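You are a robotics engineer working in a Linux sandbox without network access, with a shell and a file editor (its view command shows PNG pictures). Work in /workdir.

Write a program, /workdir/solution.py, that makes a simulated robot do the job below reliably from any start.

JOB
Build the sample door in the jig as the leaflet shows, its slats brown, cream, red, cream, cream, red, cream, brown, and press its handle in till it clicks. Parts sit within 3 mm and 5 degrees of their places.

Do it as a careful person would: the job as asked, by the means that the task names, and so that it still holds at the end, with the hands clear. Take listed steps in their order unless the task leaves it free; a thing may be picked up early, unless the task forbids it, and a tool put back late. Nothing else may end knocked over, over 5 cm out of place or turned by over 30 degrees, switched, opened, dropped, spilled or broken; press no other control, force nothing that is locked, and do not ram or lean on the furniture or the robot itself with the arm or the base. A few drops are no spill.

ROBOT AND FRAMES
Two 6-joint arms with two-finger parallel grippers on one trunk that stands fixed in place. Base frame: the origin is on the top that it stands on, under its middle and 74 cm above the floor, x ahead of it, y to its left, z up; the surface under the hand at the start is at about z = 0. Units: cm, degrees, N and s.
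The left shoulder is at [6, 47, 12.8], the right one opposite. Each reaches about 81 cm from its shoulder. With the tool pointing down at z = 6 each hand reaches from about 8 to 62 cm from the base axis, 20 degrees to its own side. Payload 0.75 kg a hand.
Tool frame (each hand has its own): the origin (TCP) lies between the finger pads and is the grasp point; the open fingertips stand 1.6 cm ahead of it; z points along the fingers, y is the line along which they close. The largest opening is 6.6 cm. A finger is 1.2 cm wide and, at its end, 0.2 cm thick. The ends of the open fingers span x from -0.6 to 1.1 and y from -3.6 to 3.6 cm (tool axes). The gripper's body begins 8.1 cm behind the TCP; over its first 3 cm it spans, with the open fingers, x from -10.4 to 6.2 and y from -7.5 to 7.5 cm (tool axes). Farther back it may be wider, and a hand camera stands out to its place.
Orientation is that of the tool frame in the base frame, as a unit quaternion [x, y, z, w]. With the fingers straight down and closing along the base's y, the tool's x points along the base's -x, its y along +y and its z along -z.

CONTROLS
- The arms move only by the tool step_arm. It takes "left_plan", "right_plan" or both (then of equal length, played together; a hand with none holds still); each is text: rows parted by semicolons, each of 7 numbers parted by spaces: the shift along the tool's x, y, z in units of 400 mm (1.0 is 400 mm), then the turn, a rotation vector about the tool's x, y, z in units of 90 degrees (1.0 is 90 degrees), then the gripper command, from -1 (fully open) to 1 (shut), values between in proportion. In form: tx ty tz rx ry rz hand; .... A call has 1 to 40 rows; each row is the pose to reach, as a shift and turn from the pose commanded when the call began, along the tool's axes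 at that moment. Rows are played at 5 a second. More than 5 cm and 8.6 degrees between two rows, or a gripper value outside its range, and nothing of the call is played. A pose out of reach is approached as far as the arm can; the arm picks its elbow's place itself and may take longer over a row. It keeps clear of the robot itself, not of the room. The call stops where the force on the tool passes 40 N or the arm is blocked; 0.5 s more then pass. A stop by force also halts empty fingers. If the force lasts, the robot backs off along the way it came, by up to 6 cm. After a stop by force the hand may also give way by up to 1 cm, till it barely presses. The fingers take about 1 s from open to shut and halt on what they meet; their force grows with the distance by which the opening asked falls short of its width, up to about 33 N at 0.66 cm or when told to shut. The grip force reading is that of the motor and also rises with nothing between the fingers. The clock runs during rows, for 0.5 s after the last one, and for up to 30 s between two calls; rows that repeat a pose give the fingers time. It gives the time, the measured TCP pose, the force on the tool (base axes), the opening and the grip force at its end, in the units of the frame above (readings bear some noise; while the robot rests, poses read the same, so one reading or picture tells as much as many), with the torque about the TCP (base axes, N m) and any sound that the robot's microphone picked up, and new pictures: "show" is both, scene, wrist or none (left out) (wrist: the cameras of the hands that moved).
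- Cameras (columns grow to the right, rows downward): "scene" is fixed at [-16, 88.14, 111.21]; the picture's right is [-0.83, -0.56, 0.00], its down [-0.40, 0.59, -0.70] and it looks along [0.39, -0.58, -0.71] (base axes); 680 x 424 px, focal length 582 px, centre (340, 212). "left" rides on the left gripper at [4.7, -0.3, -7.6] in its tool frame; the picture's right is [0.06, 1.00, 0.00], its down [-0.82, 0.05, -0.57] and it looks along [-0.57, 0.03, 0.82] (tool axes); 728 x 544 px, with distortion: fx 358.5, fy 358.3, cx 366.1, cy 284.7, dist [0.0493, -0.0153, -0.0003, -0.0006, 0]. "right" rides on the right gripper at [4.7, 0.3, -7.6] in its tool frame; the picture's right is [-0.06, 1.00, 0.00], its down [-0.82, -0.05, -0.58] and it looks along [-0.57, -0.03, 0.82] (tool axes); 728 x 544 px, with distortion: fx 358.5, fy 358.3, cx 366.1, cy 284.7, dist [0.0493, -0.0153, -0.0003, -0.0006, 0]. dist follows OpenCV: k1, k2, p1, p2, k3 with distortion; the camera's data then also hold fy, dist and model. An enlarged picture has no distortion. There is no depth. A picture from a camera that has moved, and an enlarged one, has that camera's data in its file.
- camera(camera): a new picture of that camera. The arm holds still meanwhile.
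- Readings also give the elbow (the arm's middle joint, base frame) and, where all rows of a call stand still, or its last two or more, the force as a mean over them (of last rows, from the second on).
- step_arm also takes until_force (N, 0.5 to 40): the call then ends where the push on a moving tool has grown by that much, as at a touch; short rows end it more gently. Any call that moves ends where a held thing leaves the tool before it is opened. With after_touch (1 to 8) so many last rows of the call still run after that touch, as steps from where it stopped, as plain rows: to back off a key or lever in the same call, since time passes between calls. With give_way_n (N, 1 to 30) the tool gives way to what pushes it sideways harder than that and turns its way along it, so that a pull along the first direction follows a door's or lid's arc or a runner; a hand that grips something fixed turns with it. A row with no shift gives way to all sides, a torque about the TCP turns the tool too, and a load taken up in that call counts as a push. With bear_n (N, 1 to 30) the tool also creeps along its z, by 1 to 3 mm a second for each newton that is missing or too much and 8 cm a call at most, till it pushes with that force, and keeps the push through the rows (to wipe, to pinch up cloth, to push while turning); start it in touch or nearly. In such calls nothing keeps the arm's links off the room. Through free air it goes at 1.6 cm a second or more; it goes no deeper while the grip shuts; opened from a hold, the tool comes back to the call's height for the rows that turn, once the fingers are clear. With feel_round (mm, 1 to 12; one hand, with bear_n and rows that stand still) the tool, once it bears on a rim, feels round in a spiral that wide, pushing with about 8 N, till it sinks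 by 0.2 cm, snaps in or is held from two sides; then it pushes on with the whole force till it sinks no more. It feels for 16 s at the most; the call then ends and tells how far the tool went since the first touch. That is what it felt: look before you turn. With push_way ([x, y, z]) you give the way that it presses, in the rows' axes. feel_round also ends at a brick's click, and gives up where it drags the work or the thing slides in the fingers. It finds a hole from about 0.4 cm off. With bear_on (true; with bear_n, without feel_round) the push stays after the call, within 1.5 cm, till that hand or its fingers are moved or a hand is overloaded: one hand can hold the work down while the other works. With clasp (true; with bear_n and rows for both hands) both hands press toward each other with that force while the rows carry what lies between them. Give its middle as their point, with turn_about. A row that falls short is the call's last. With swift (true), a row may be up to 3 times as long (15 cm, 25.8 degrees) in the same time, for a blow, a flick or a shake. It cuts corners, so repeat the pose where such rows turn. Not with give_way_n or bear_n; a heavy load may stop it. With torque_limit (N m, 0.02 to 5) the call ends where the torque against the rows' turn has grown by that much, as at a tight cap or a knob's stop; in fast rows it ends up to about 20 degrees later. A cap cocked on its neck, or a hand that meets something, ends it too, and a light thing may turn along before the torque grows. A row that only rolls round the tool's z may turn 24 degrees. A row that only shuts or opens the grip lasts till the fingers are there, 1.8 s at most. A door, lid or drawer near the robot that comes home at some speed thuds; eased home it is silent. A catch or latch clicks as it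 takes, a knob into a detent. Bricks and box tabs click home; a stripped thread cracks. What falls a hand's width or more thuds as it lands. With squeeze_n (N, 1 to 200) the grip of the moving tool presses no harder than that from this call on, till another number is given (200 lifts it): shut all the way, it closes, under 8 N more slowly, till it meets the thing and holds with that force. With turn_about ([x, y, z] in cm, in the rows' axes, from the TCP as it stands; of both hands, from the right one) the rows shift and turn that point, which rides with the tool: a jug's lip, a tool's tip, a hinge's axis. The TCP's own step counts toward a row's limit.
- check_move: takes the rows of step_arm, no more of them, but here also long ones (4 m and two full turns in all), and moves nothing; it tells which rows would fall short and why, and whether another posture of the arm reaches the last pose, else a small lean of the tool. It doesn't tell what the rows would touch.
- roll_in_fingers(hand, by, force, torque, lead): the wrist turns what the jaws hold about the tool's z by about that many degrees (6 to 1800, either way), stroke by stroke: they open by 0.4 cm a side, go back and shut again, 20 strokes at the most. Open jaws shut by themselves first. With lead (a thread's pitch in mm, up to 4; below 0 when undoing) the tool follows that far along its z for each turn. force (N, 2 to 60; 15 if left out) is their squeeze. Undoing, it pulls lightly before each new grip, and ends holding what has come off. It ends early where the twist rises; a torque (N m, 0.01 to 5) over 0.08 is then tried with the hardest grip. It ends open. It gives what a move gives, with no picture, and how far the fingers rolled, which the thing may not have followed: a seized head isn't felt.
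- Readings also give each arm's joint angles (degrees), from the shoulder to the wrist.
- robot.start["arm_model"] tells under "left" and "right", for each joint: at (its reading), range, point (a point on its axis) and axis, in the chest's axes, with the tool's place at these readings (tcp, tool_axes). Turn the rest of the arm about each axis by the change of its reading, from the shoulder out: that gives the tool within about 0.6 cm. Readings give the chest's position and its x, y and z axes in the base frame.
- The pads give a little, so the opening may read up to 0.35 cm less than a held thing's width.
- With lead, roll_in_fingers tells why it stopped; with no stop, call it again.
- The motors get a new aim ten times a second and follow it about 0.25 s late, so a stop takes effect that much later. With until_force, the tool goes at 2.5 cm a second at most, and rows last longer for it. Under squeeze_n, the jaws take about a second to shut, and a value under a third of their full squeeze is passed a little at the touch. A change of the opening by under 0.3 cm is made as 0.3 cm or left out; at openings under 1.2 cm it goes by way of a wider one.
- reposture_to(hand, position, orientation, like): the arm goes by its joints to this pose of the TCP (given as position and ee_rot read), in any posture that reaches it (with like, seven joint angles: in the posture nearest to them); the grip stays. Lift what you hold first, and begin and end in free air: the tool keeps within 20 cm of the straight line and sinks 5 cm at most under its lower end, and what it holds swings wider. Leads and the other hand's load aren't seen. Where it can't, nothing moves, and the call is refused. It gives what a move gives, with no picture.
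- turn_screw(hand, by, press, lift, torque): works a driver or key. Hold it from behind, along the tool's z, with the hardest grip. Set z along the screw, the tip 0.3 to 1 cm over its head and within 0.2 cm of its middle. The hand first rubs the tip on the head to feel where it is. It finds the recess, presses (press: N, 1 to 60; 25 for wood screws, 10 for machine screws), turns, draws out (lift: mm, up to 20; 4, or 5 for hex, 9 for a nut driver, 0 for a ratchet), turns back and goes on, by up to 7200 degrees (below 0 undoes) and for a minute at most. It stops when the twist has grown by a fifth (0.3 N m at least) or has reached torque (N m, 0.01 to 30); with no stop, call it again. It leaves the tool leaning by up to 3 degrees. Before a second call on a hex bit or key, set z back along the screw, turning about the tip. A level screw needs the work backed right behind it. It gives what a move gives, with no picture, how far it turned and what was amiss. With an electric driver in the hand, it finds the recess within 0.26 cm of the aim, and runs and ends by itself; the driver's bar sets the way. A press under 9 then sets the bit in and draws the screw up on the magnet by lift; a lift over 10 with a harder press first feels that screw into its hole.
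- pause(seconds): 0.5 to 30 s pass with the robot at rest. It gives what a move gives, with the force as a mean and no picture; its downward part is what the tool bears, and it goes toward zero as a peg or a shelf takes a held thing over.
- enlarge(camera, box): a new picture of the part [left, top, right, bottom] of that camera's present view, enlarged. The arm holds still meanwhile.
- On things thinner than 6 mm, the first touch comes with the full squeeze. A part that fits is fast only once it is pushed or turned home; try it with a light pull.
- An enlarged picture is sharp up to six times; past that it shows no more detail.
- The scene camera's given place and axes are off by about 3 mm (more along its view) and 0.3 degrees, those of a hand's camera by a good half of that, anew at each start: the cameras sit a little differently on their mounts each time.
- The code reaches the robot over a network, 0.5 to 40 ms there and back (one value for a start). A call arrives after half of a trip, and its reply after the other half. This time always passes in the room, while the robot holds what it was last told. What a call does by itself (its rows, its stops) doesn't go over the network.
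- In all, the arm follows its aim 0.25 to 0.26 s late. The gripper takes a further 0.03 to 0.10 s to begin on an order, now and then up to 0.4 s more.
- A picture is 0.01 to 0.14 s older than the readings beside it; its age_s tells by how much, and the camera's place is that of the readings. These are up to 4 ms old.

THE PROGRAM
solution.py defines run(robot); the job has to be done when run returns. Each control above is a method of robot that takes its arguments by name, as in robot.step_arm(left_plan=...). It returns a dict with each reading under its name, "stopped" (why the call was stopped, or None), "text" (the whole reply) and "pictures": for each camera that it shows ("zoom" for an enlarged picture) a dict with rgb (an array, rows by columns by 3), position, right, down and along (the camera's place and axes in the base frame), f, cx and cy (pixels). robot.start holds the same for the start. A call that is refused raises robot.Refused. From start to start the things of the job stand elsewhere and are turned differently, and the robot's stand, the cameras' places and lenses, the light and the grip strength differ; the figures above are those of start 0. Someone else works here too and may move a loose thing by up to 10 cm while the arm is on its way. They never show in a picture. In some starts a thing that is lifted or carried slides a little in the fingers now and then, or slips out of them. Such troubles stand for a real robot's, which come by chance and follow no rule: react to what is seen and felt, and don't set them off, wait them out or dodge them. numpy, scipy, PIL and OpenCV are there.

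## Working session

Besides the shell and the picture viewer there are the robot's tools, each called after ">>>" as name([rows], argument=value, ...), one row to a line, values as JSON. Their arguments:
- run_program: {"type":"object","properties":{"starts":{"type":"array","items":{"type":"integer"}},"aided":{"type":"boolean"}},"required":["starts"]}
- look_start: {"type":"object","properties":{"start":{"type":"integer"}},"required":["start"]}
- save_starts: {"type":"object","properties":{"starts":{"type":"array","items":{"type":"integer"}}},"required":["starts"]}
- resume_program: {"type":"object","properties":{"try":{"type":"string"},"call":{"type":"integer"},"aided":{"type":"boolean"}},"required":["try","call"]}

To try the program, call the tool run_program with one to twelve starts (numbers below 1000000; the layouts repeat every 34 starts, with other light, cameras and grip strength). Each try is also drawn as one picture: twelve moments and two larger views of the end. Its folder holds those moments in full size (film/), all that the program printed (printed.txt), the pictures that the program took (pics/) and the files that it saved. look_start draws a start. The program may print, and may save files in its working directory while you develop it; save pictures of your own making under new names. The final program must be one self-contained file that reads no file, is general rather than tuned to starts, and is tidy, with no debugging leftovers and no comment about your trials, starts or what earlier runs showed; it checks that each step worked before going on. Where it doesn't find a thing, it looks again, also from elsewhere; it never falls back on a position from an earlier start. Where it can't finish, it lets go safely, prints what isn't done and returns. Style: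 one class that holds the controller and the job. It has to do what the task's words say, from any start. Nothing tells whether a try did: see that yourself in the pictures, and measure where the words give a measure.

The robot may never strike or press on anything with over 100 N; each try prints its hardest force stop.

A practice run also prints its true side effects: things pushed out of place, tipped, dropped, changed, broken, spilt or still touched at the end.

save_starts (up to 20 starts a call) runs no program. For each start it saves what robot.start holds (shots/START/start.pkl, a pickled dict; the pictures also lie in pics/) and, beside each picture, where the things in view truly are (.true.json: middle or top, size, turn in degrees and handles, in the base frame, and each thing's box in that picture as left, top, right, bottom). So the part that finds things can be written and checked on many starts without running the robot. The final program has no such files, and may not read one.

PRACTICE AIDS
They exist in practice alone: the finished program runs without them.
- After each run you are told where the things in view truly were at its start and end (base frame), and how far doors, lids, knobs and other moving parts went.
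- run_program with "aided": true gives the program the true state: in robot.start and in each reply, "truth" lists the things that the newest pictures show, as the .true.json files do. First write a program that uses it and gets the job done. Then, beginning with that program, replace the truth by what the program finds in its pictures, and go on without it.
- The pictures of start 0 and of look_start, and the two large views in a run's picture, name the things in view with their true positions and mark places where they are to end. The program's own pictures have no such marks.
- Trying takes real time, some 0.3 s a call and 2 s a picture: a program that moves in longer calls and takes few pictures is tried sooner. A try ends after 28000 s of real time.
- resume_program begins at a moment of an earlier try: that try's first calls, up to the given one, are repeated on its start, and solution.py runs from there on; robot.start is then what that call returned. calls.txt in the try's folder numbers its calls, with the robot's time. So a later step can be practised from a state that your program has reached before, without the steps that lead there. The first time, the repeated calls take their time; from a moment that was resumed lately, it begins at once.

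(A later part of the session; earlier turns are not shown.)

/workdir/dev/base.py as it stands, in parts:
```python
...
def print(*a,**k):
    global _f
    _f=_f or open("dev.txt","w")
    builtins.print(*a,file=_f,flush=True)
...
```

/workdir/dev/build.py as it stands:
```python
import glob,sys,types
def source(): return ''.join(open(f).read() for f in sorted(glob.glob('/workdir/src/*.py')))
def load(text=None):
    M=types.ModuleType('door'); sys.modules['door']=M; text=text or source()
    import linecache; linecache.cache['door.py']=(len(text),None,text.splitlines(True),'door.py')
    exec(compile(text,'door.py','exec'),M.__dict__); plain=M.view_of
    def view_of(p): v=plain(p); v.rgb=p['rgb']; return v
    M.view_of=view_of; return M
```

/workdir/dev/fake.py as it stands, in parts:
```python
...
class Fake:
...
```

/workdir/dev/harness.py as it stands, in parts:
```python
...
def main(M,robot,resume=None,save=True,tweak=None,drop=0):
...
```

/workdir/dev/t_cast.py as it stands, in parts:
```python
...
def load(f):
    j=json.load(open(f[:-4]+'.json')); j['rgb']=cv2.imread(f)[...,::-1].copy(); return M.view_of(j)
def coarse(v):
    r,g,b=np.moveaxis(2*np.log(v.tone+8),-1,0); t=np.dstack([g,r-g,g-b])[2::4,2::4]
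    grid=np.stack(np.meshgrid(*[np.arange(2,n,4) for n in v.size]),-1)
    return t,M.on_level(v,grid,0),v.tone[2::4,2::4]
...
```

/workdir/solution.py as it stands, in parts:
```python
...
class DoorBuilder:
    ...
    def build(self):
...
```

View /tmp/x.png

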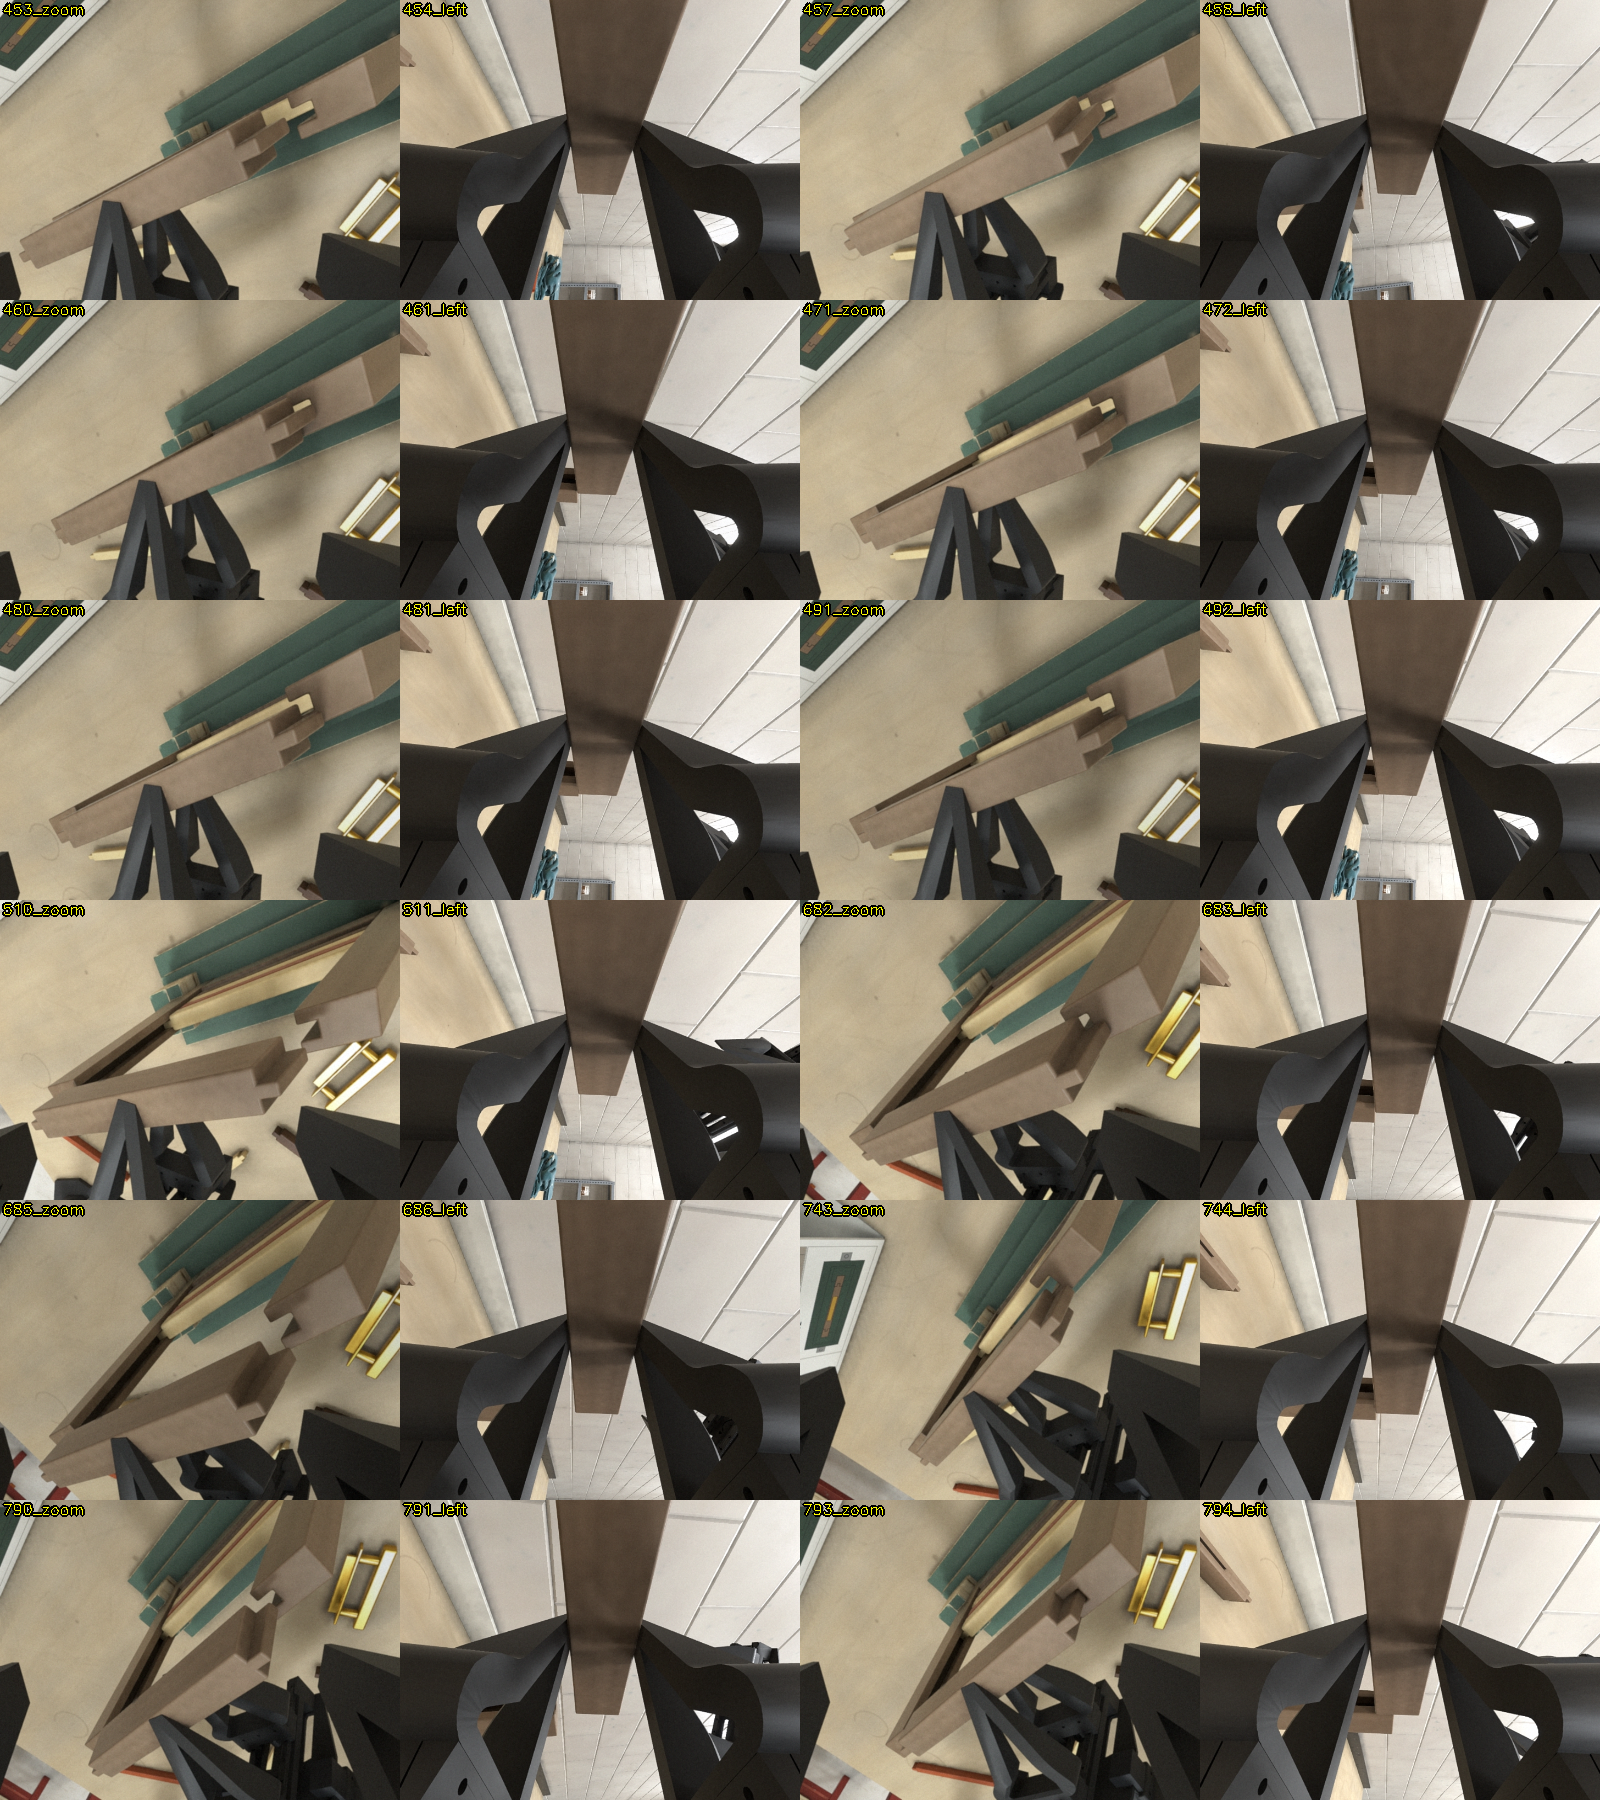

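```bash
cd /workdir && cat > dev/sol_cast.py <<'EOF'
import sys; sys.path.insert(0,'/workdir/dev')
from harness import *
M=build.load()
def run(robot):
    st=int(os.getcwd().split('start')[-1].split('_')[0])
    M.STOP={158:1,100:1,154:8,160:1}[st]; limit={158:200,100:200,154:520,160:330}[st]
    tp=M.DoorBuilder.take_picture
    def take_picture(s,*a,**k):
        if s.robot.n>limit: raise RuntimeError('limit')
        return tp(s,*a,**k)
    M.DoorBuilder.take_picture=take_picture
    main(M,robot,save=True)
EOF
cd dev && python - <<'EOF'
import fake,numpy as np,glob,pickle
M=fake.M
import t_cast
for st in list(range(34))+[100,158,154,160]:
    r=fake.Fake(st); d=M.DoorBuilder(r); out=[]
    for h in M.HANDS:
        t,P,tone=t_cast.coarse(d.arms[h].lens); b=(abs(P[...,:2]-(28,0))<(22,45)).all(-1)&(tone[...,1]>130)&(tone[...,0]<252)
        out+=[d.arms[h].wood,d.arms[h].wood-np.median(t[b],0)[1:]]
    print(st,*out)
EOF
cd .. && cp dev/sol_cast.py solution.py
```

```text
0 [0.107 0.187] [0.003 0.008] [0.037 0.169] [-0.063  0.003]
1 [0.087 0.178] [0.001 0.002] [0.068 0.172] [-0.003 -0.001]
2 [0.107 0.202] [0.001 0.003] [0.095 0.18 ] [0.001 0.001]
3 [0.135 0.196] [0.001 0.003] [0.154 0.223] [0.001 0.002]
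4 [0.127 0.244] [0.001 0.004] [0.11  0.217] [0.001 0.003]
5 [0.077 0.172] [0.002 0.006] [0.096 0.114] [-0.001 -0.   ]
6 [0.112 0.181] [0.001 0.002] [0.143 0.223] [0.003 0.005]
7 [0.088 0.149] [0.001 0.003] [0.108 0.156] [-0.001 -0.   ]
8 [0.128 0.132] [0.001 0.004] [0.133 0.178] [-0.003 -0.002]
9 [0.133 0.207] [0.002 0.003] [0.128 0.189] [0.    0.001]
10 [0.079 0.095] [0.003 0.004] [0.006 0.091] [-0.001 -0.001]
11 [0.116 0.224] [0.001 0.004] [0.081 0.198] [-0.001  0.   ]
12 [0.105 0.173] [0.001 0.004] [0.104 0.185] [0.001 0.001]
13 [0.067 0.162] [0.    0.001] [0.126 0.179] [0.001 0.003]
14 [0.057 0.13 ] [0.001 0.001] [0.095 0.202] [0.001 0.002]
15 [0.123 0.179] [0.001 0.004] [0.083 0.12 ] [-0.003 -0.002]
16 [0.088 0.193] [0.002 0.004] [0.131 0.19 ] [-0.001 -0.002]
17 [0.139 0.207] [0.002 0.006] [0.095 0.175] [-0.001 -0.001]
18 [0.175 0.284] [0.002 0.004] [0.143 0.259] [-0.007 -0.006]
19 [0.16  0.214] [0.001 0.003] [0.131 0.203] [-0.001 -0.   ]
20 [0.1   0.204] [0.002 0.004] [0.116 0.208] [-0.001 -0.001]
21 [0.129 0.22 ] [0.002 0.003] [0.122 0.217] [0.    0.001]
22 [0.085 0.126] [0.003 0.004] [0.036 0.078] [-0.001 -0.   ]
23 [0.152 0.236] [0.003 0.007] [0.162 0.214] [-0.001  0.001]
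24 [0.108 0.135] [0. 0.] [0.114 0.137] [-0.001 -0.001]
25 [0.08  0.163] [0.002 0.004] [0.131 0.199] [-0.001 -0.   ]
26 [0.122 0.22 ] [0.004 0.008] [0.144 0.266] [-0.016 -0.002]
27 [0.099 0.172] [0.001 0.002] [0.117 0.181] [-0.001 -0.001]
28 [0.084 0.129] [-0.  0.] [0.094 0.147] [0.001 0.002]
29 [0.134 0.212] [0.    0.003] [0.124 0.195] [ 0. -0.]
30 [0.159 0.205] [0.002 0.006] [0.151 0.194] [0.002 0.002]
31 [0.1   0.183] [0.001 0.004] [0.111 0.181] [-0.002 -0.002]
32 [0.123 0.235] [0.001 0.007] [0.118 0.216] [0.    0.002]
33 [0.088 0.197] [0.002 0.006] [0.109 0.194] [-0.002 -0.002]
100 [-0.004  0.117] [0.002 0.006] [0.108 0.172] [0.001 0.001]
158 [0.066 0.119] [0.003 0.005] [-0.039  0.081] [-0.001  0.   ]
154 [0.091 0.163] [0.001 0.003] [0.065 0.162] [-0.002 -0.002]
160 [0.136 0.214] [0.    0.002] [0.104 0.203] [-0.003  0.001]
```

>>> run_program(starts=[154,158,100,160])

```text
start 154: the program ran to its end; ended at 691 s after 435 calls; force stops 0; side effects: none; picture: runs/063_start154/film.png
truly, at the start (base frame, cm): grooved oak stile middle [42.3, -40.1, 1.0], turned -78.0 degrees; grooved oak stile middle [50.6, -51.1, 1.0], turned -72.0 degrees; plain oak rail middle [14.2, -18.2, 1.5], turned -180.0 degrees; walnut slat middle [45.0, 23.7, 0.8], turned -81.0 degrees; maple slat middle [27.6, 7.0, 0.8], turned -87.0 degrees; cherry slat middle [49.7, 17.8, 0.8], turned -92.0 degrees; maple slat middle [33.0, 18.6, 0.8], turned 80.0 degrees; plain oak rail middle [11.5, -31.1, 1.5], turned -53.0 degrees; maple slat middle [54.5, 29.6, 0.8], turned -95.0 degrees; cherry slat middle [22.1, 33.2, 0.8], turned -137.0 degrees; maple slat middle [15.7, 9.3, 0.8], turned 120.0 degrees; walnut slat middle [58.3, -1.5, 0.8], turned 174.0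 degrees; slotted oak rail middle [57.9, -14.5, 1.5], turned 104.0 degrees; brass carrying handle middle [28.5, -12.5, 0.7], turned -54.0 degrees; leaflet middle [67.3, 23.4, 13.3], turned -90.0 degrees
truly, at the end (base frame, cm): grooved oak stile middle [41.0, -19.1, 12.8], turned -90.0 degrees; grooved oak stile middle [41.0, -0.8, 12.8], turned 90.0 degrees; plain oak rail middle [41.0, -10.0, 4.5], turned 90.0 degrees; walnut slat middle [41.0, -9.9, 6.8], turned 90.0 degrees; maple slat middle [27.6, 7.0, 0.8], turned -87.0 degrees; cherry slat middle [41.0, -9.9, 10.0], turned 90.0 degrees; maple slat middle [33.0, 18.6, 0.8], turned 80.0 degrees; plain oak rail middle [41.1, -9.9, 13.9], turned 90.0 degrees; maple slat middle [41.0, -9.9, 11.6], turned 90.0 degrees; cherry slat middle [22.1, 33.2, 0.8], turned -137.0 degrees; maple slat middle [41.0, -9.9, 8.4], turned 90.0 degrees; walnut slat middle [19.0, -5.5, 0.8], turned 5.0 degrees; slotted oak rail middle [57.9, -14.5, 1.5], turned 104.0 degrees; brass carrying handle middle [28.5, -12.5, 0.7], turned -54.0 degrees

start 158: the program ran to its end; ended at 157 s after 87 calls; force stops 0; side effects: none; picture: runs/063_start158/film.png
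truly, at the start (base frame, cm): grooved oak stile middle [42.5, -33.1, 1.0], turned -72.0 degrees; grooved oak stile middle [40.3, -50.7, 1.0], turned -88.0 degrees; plain oak rail middle [41.6, 8.6, 1.5], turned -4.0 degrees; walnut slat middle [46.3, 22.0, 0.8], turned -83.0 degrees; maple slat middle [38.3, 26.3, 0.8], turned -83.0 degrees; cherry slat middle [50.8, 21.0, 0.8], turned -90.0 degrees; maple slat middle [12.1, 22.7, 0.8], turned -98.0 degrees; plain oak rail middle [10.9, -24.8, 1.5], turned -114.0 degrees; maple slat middle [54.6, 22.9, 0.8], turned -92.0 degrees; cherry slat middle [19.7, 27.0, 0.8], turned 102.0 degrees; maple slat middle [22.9, -3.2, 0.8], turned -28.0 degrees; walnut slat middle [25.7, 14.5, 0.8], turned 178.0 degrees; slotted oak rail middle [26.0, -15.7, 1.5], turned -24.0 degrees; brass carrying handle middle [53.4, -20.1, 0.7], turned -99.0 degrees; leaflet middle [67.2, 22.6, 13.3], turned -89.0 degrees
truly, at the end (base frame, cm): grooved oak stile middle [42.5, -33.1, 1.0], turned -72.0 degrees; grooved oak stile middle [41.0, -0.9, 12.8], turned 90.0 degrees; plain oak rail middle [41.6, 8.6, 1.5], turned -4.0 degrees; walnut slat middle [46.3, 22.0, 0.8], turned -83.0 degrees; maple slat middle [38.3, 26.3, 0.8], turned -83.0 degrees; cherry slat middle [50.8, 21.0, 0.8], turned -90.0 degrees; maple slat middle [12.1, 22.7, 0.8], turned -98.0 degrees; plain oak rail middle [10.9, -24.8, 1.5], turned -114.0 degrees; maple slat middle [54.6, 22.9, 0.8], turned -92.0 degrees; cherry slat middle [19.7, 27.0, 0.8], turned 102.0 degrees; maple slat middle [22.9, -3.2, 0.8], turned -28.0 degrees; walnut slat middle [25.7, 14.5, 0.8], turned 178.0 degrees; slotted oak rail middle [26.0, -15.7, 1.5], turned -24.0 degrees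; brass carrying handle middle [53.4, -20.1, 0.7], turned -99.0 degrees; leaflet middle [67.2, 22.6, 13.3], turned -89.0 degrees

start 100: the program ran to its end; ended at 131 s after 80 calls; force stops 0; side effects: none; picture: runs/063_start100/film.png
truly, at the start (base frame, cm): grooved oak stile middle [42.7, -28.6, 1.0], turned -105.0 degrees; grooved oak stile middle [45.6, -37.5, 1.0], turned -86.0 degrees; plain oak rail middle [11.0, -12.0, 1.5], turned 90.0 degrees; walnut slat middle [47.6, 31.9, 0.8], turned -95.0 degrees; maple slat middle [36.1, 35.5, 0.8], turned -75.0 degrees; cherry slat middle [53.1, 36.9, 0.8], turned -85.0 degrees; maple slat middle [20.8, 10.8, 0.8], turned -3.0 degrees; plain oak rail middle [36.6, -17.7, 1.5], turned -24.0 degrees; maple slat middle [55.4, 1.7, 0.8], turned 77.0 degrees; cherry slat middle [24.9, 34.0, 0.8], turned -83.0 degrees; maple slat middle [9.2, 26.9, 0.8], turned -101.0 degrees; walnut slat middle [30.2, 26.0, 0.8], turned -85.0 degrees; slotted oak rail middle [56.8, -47.5, 1.5], turned 140.0 degrees; brass carrying handle middle [29.5, 3.1, 0.7], turned 76.0 degrees; leaflet middle [67.3, 34.4, 13.3], turned -89.0 degrees
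truly, at the end (base frame, cm): grooved oak stile middle [41.0, 9.1, 12.8], turned 90.0 degrees; grooved oak stile middle [45.6, -37.5, 1.0], turned -86.0 degrees; plain oak rail middle [11.0, -12.0, 1.5], turned 90.0 degrees; walnut slat middle [47.6, 31.9, 0.8], turned -95.0 degrees; maple slat middle [36.1, 35.5, 0.8], turned -75.0 degrees; cherry slat middle [53.1, 36.9, 0.8], turned -85.0 degrees; maple slat middle [20.8, 10.8, 0.8], turned -3.0 degrees; plain oak rail middle [36.6, -17.7, 1.5], turned -24.0 degrees; maple slat middle [55.4, 1.7, 0.8], turned 77.0 degrees; cherry slat middle [24.9, 34.0, 0.8], turned -83.0 degrees; maple slat middle [9.2, 26.9, 0.8], turned -101.0 degrees; walnut slat middle [30.2, 26.0, 0.8], turned -85.0 degrees; slotted oak rail middle [56.8, -47.5, 1.5], turned 140.0 degrees; brass carrying handle middle [29.5, 3.1, 0.7], turned 76.0 degrees; leaflet middle [67.3, 34.4, 13.3], turned -89.0 degrees

start 160: the program ran to its end; ended at 342 s after 200 calls; force stops 0; side effects: none; picture: runs/063_start160/film.png
truly, at the start (base frame, cm): grooved oak stile middle [52.8, -22.8, 1.0], turned -70.0 degrees; grooved oak stile middle [51.5, -37.0, 1.0], turned -65.0 degrees; plain oak rail middle [31.2, 15.7, 1.5], turned -79.0 degrees; walnut slat middle [46.7, 29.5, 0.8], turned -90.0 degrees; maple slat middle [26.0, 35.4, 0.8], turned -88.0 degrees; cherry slat middle [60.5, 1.4, 0.8], turned -10.0 degrees; maple slat middle [40.1, 31.7, 0.8], turned -82.0 degrees; plain oak rail middle [62.8, -8.9, 1.5], turned 165.0 degrees; maple slat middle [52.2, 27.4, 0.8], turned 100.0 degrees; cherry slat middle [30.9, 37.1, 0.8], turned -91.0 degrees; maple slat middle [19.3, 10.5, 0.8], turned -61.0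 degrees; walnut slat middle [13.6, 31.2, 0.8], turned -95.0 degrees; slotted oak rail middle [32.0, -7.8, 1.5], turned 81.0 degrees; brass carrying handle middle [28.2, -33.4, 0.7], turned 120.0 degrees; leaflet middle [67.4, 33.0, 13.3], turned -90.0 degrees
truly, at the end (base frame, cm): grooved oak stile middle [52.8, -22.8, 1.0], turned -70.0 degrees; grooved oak stile middle [41.0, 9.1, 12.8], turned 90.0 degrees; plain oak rail middle [31.2, 15.7, 1.5], turned -79.0 degrees; walnut slat middle [46.7, 29.5, 0.8], turned -90.0 degrees; maple slat middle [26.0, 35.4, 0.8], turned -88.0 degrees; cherry slat middle [15.8, -15.5, 0.8], turned -125.0 degrees; maple slat middle [40.1, 31.7, 0.8], turned -82.0 degrees; plain oak rail middle [14.8, 1.6, 1.0], turned -55.0 degrees; maple slat middle [52.2, 27.4, 0.8], turned 100.0 degrees; cherry slat middle [30.9, 37.1, 0.8], turned -91.0 degrees; maple slat middle [19.3, 10.5, 0.8], turned -61.0 degrees; walnut slat middle [13.6, 31.2, 0.8], turned -95.0 degrees; slotted oak rail middle [32.0, -7.8, 1.5], turned 81.0 degrees; brass carrying handle middle [28.2, -33.4, 0.7], turned 120.0 degrees; leaflet middle [67.4, 33.0, 13.3], turned -90.0 degrees
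Setback with 0 parts in place: the right arm was stopped on its way (stopped in row 7 (right hand): the held thing left the tool; the commanded pose is now the measured one).
```

```bash
cd /workdir && cp dev/solution_056.py solution.py; for s in 158 100 154 160; do echo == $s; grep -E "SURVEY|PRINT|^end|Error" runs/062_start$s/dev.txt; done; grep -E "trace thread|^STEP" runs/062_start154/dev.txt | tail -30
```

```text
== 158
== 100
== 154
== 160grep: runs/062_start158/dev.txt: No such file or directory
grep: runs/062_start100/dev.txt: No such file or directory
grep: runs/062_start154/dev.txt: No such file or directory
grep: runs/062_start160/dev.txt: No such file or directory
grep: runs/062_start154/dev.txt: No such file or directory
```

```bash
cd /workdir && ls runs | tail -8 | tr '\n' ' '; for s in 158 100 154 160; do echo == $s; grep -E "SURVEY|PRINT|^end|Error" runs/063_start$s/dev.txt; done; grep -E "trace thread|^STEP" runs/063_start154/dev.txt | tail -40; tail -32 runs/063_start154/dev.txt | cut -c1-230
```

```text
061_start157 061_start158 061_start159 061_start160 063_start100 063_start154 063_start158 063_start160 == 158
SURVEY 110.8 [ 41.22 -10.1 ] offset [ 0.12 -0.07] worst 0.6 minrank 1.06  ['leaflet', 'stand']
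    if s.confirmed>=getattr(M,'STOP',99): raise RuntimeError('enough')
RuntimeError: enough
end 157.2 125
== 100
SURVEY 87.1 [40.65  0.34] offset [-0.32  0.25] worst 0.5 minrank 1.03  ['leaflet', 'stand']
    if s.confirmed>=getattr(M,'STOP',99): raise RuntimeError('enough')
RuntimeError: enough
end 131.2 109
== 154
SURVEY 131.4 [41.25 -9.88] offset [0.16 0.12] worst 0.4 minrank 1.09  ['leaflet', 'stand']
    if s.confirmed>=getattr(M,'STOP',99): raise RuntimeError('enough')
RuntimeError: enough
end 690.8 623
== 160
SURVEY 181.2 [41.19  0.13] offset [0.27 0.17] worst 0.4 minrank 1.11 MISSED handle brass [  37. -103.] ['leaflet', 'stand']
PRINT Setback with 0 parts in place: the right arm was stopped on its way (stopped in row 7 (right hand): the held thing left the tool; the commanded pose is now the measured one).
    if s.confirmed>=getattr(M,'STOP',99): raise RuntimeError('enough')
RuntimeError: enough
end 341.5 261
STEP 0 right call 103 t 186.4
  trace thread 0 [ 1.11 -0.03 -1.98 -2.09 -0.02 -2.07] [-0.02 -1.76 -0.31]
STEP 1 None call 123 t 215.8
STEP 1 None call 124 t 215.8
STEP 1 right call 133 t 231.2
  trace thread 0 [ 1.19 -0.02 -2.15 -2.    0.   -2.28] [-1.77 -2.22 -0.49]
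STEP 2 None call 150 t 260.2
STEP 2 None call 153 t 265.2
STEP 2 right call 163 t 282.1
STEP 2 left call 181 t 308.4
  trace thread 0 [ 7.97 -0.02 -1.76 -8.03  0.04 -1.85] [-0.4  -0.31 -0.21]
STEP 3 None call 202 t 343.0
STEP 3 None call 203 t 343.0
STEP 3 left call 213 t 365.1
STEP 3 right call 229 t 381.9
  trace thread 0 [ 7.96 -0.14 -1.62 -8.04 -0.11 -1.45] [ 0.01  0.6  -0.11]
STEP 4 None call 244 t 409.0
STEP 4 None call 245 t 409.0
STEP 4 left call 255 t 430.7
STEP 4 right call 271 t 455.3
  trace thread 0 [ 8.02  0.08 -1.62 -7.98  0.03 -1.54] [1.44 0.28 0.16]
STEP 5 None call 289 t 484.0
STEP 5 None call 290 t 484.0
STEP 5 left call 301 t 502.8
STEP 5 right call 317 t 526.2
  trace thread 0 [ 7.93 -0.03 -1.56 -8.07  0.   -1.4 ] [ 0.06  0.59 -0.09]
STEP 6 None call 335 t 554.5
STEP 6 None call 336 t 554.5
STEP 6 left call 345 t 567.5
STEP 6 right call 362 t 585.9
  trace thread 0 [ 7.94 -0.1  -1.67 -8.06 -0.09 -1.38] [ 0.3   1.03 -0.04]
STEP 7 None call 378 t 612.3
STEP 7 None call 379 t 612.3
STEP 7 None call 381 t 617.4
STEP 7 right call 389 t 630.8
STEP 7 left call 405 t 654.1
  trace thread 0 [ 7.64  0.05 -0.61 -8.34  0.11  0.06] [-0.26  2.42 -0.21]
  trace thread 1 [ 7.85  0.03 -1.25 -8.15  0.03 -1.25] [-0.78 -0.02 -0.  ]
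STEP 8 None call 434 t 690.8
STEP 8 None call 435 t 690.8
  fit 128 call 410 65:0.98 44:0.91 27:0.89 27:1.00 1:1.00 1:1.00 | [-0.09 -0.01  0.03 -0.23  0.37  0.14] [ 0.03 -0.03 -0.1   0.33 -0.11  0.28] [ 0.02  0.06 -0.   -0.03 -0.1  -0.1 ] 0.2s
  settle l 0.08 n=2 0.08 0.48
  fit 129 call 415 66:0.94 40:0.95 3:1.00 23:0.91 0:0.00 0:0.00 | [-0.02 -0.02 -0.04 -0.32  0.33 -0.1 ] [ 0.   -0.04 -0.08  0.1  -0.24  0.29] [ 0.03  0.04  0.01 -0.04 -0.1  -0.1 ] 0.1s
  fit 130 call 418 63:0.98 40:0.97 10:1.00 23:1.00 0:0.00 0:0.00 | [ 0.02 -0.01 -0.04 -0.26  0.07  0.12] [ 0.11 -0.08  0.04 -0.01  0.05  0.06] [ 0.08  0.02  0.05 -0.07 -0.18 -0.15] 0.2s
  trace thread 0 [ 7.64  0.05 -0.61 -8.34  0.11  0.06] [-0.26  2.42 -0.21]
  fit 131 call 421 65:0.98 41:0.95 6:1.00 25:0.96 0:0.00 0:0.00 | [-0.01  0.    0.02 -0.12 -0.04 -0.05] [ 0.12 -0.08 -0.01 -0.04 -0.03  0.13] [ 0.07  0.07  0.03  0.01 -0.15 -0.13] 0.3s
  settle l 0.02 n=3 0.02 0.33
  fit 132 call 427 67:0.97 40:0.97 0:0.00 25:0.96 0:0.00 0:0.00 | [-0.01 -0.01  0.    0.98  0.08 -0.48] [ 0.12 -0.07  0.01  0.05 -0.03 -0.05] [ 0.06  0.06  0.03 -0.01 -0.13 -0.12] 0.2s
  fit 133 call 430 58:0.93 42:0.98 19:1.00 31:0.90 0:0.00 0:0.00 | [-0.03 -0.    0.   -0.62  0.02  0.32] [ 0.08 -0.08  0.01  0.16  0.09  0.12] [ 0.05 -0.04  0.04 -0.08 -0.21 -0.08] 0.2s
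  trace thread 1 [ 7.85  0.03 -1.25 -8.15  0.03 -1.25] [-0.78 -0.02 -0.  ]
  grip l 3.6 -> 3.6 F 0.1 n=1
STEP 8 None call 434 t 690.8
confirm [] call 434 t 690.8 real 622
  fit 134 call 435 26:1.00 0:0.00 0:0.00 38:1.00 8:1.00 4:1.00 | [-0.01 -0.07 -0.12 -1.68  0.18 -0.33] [ 0.02 -0.   -0.13  0.04 -0.02  0.09] [0. 0. 0. 0. 0. 0.] 0.1s
  heights [-0.09 -0.14]
STEP 8 None call 435 t 690.8
Traceback (most recent call last):
  File "/workdir/dev/harness.py", line 141, in main
    d.build()
    ~~~~~~~^^
  File "door.py", line 2327, in build
    effort[step] += 1 if self.attempt(self.advance) else 3
                         ~~~~~~~~~~~~^^^^^^^^^^^^^^
  File "door.py", line 2303, in attempt
    action(*arguments)
    ~~~~~~^^^^^^^^^^^^
  File "/workdir/dev/harness.py", line 70, in advance
    if s.confirmed>=getattr(M,'STOP',99): raise RuntimeError('enough')
                                          ^^^^^^^^^^^^^^^^^^^^^^^^^^^^
RuntimeError: enough

end 690.8 623
```

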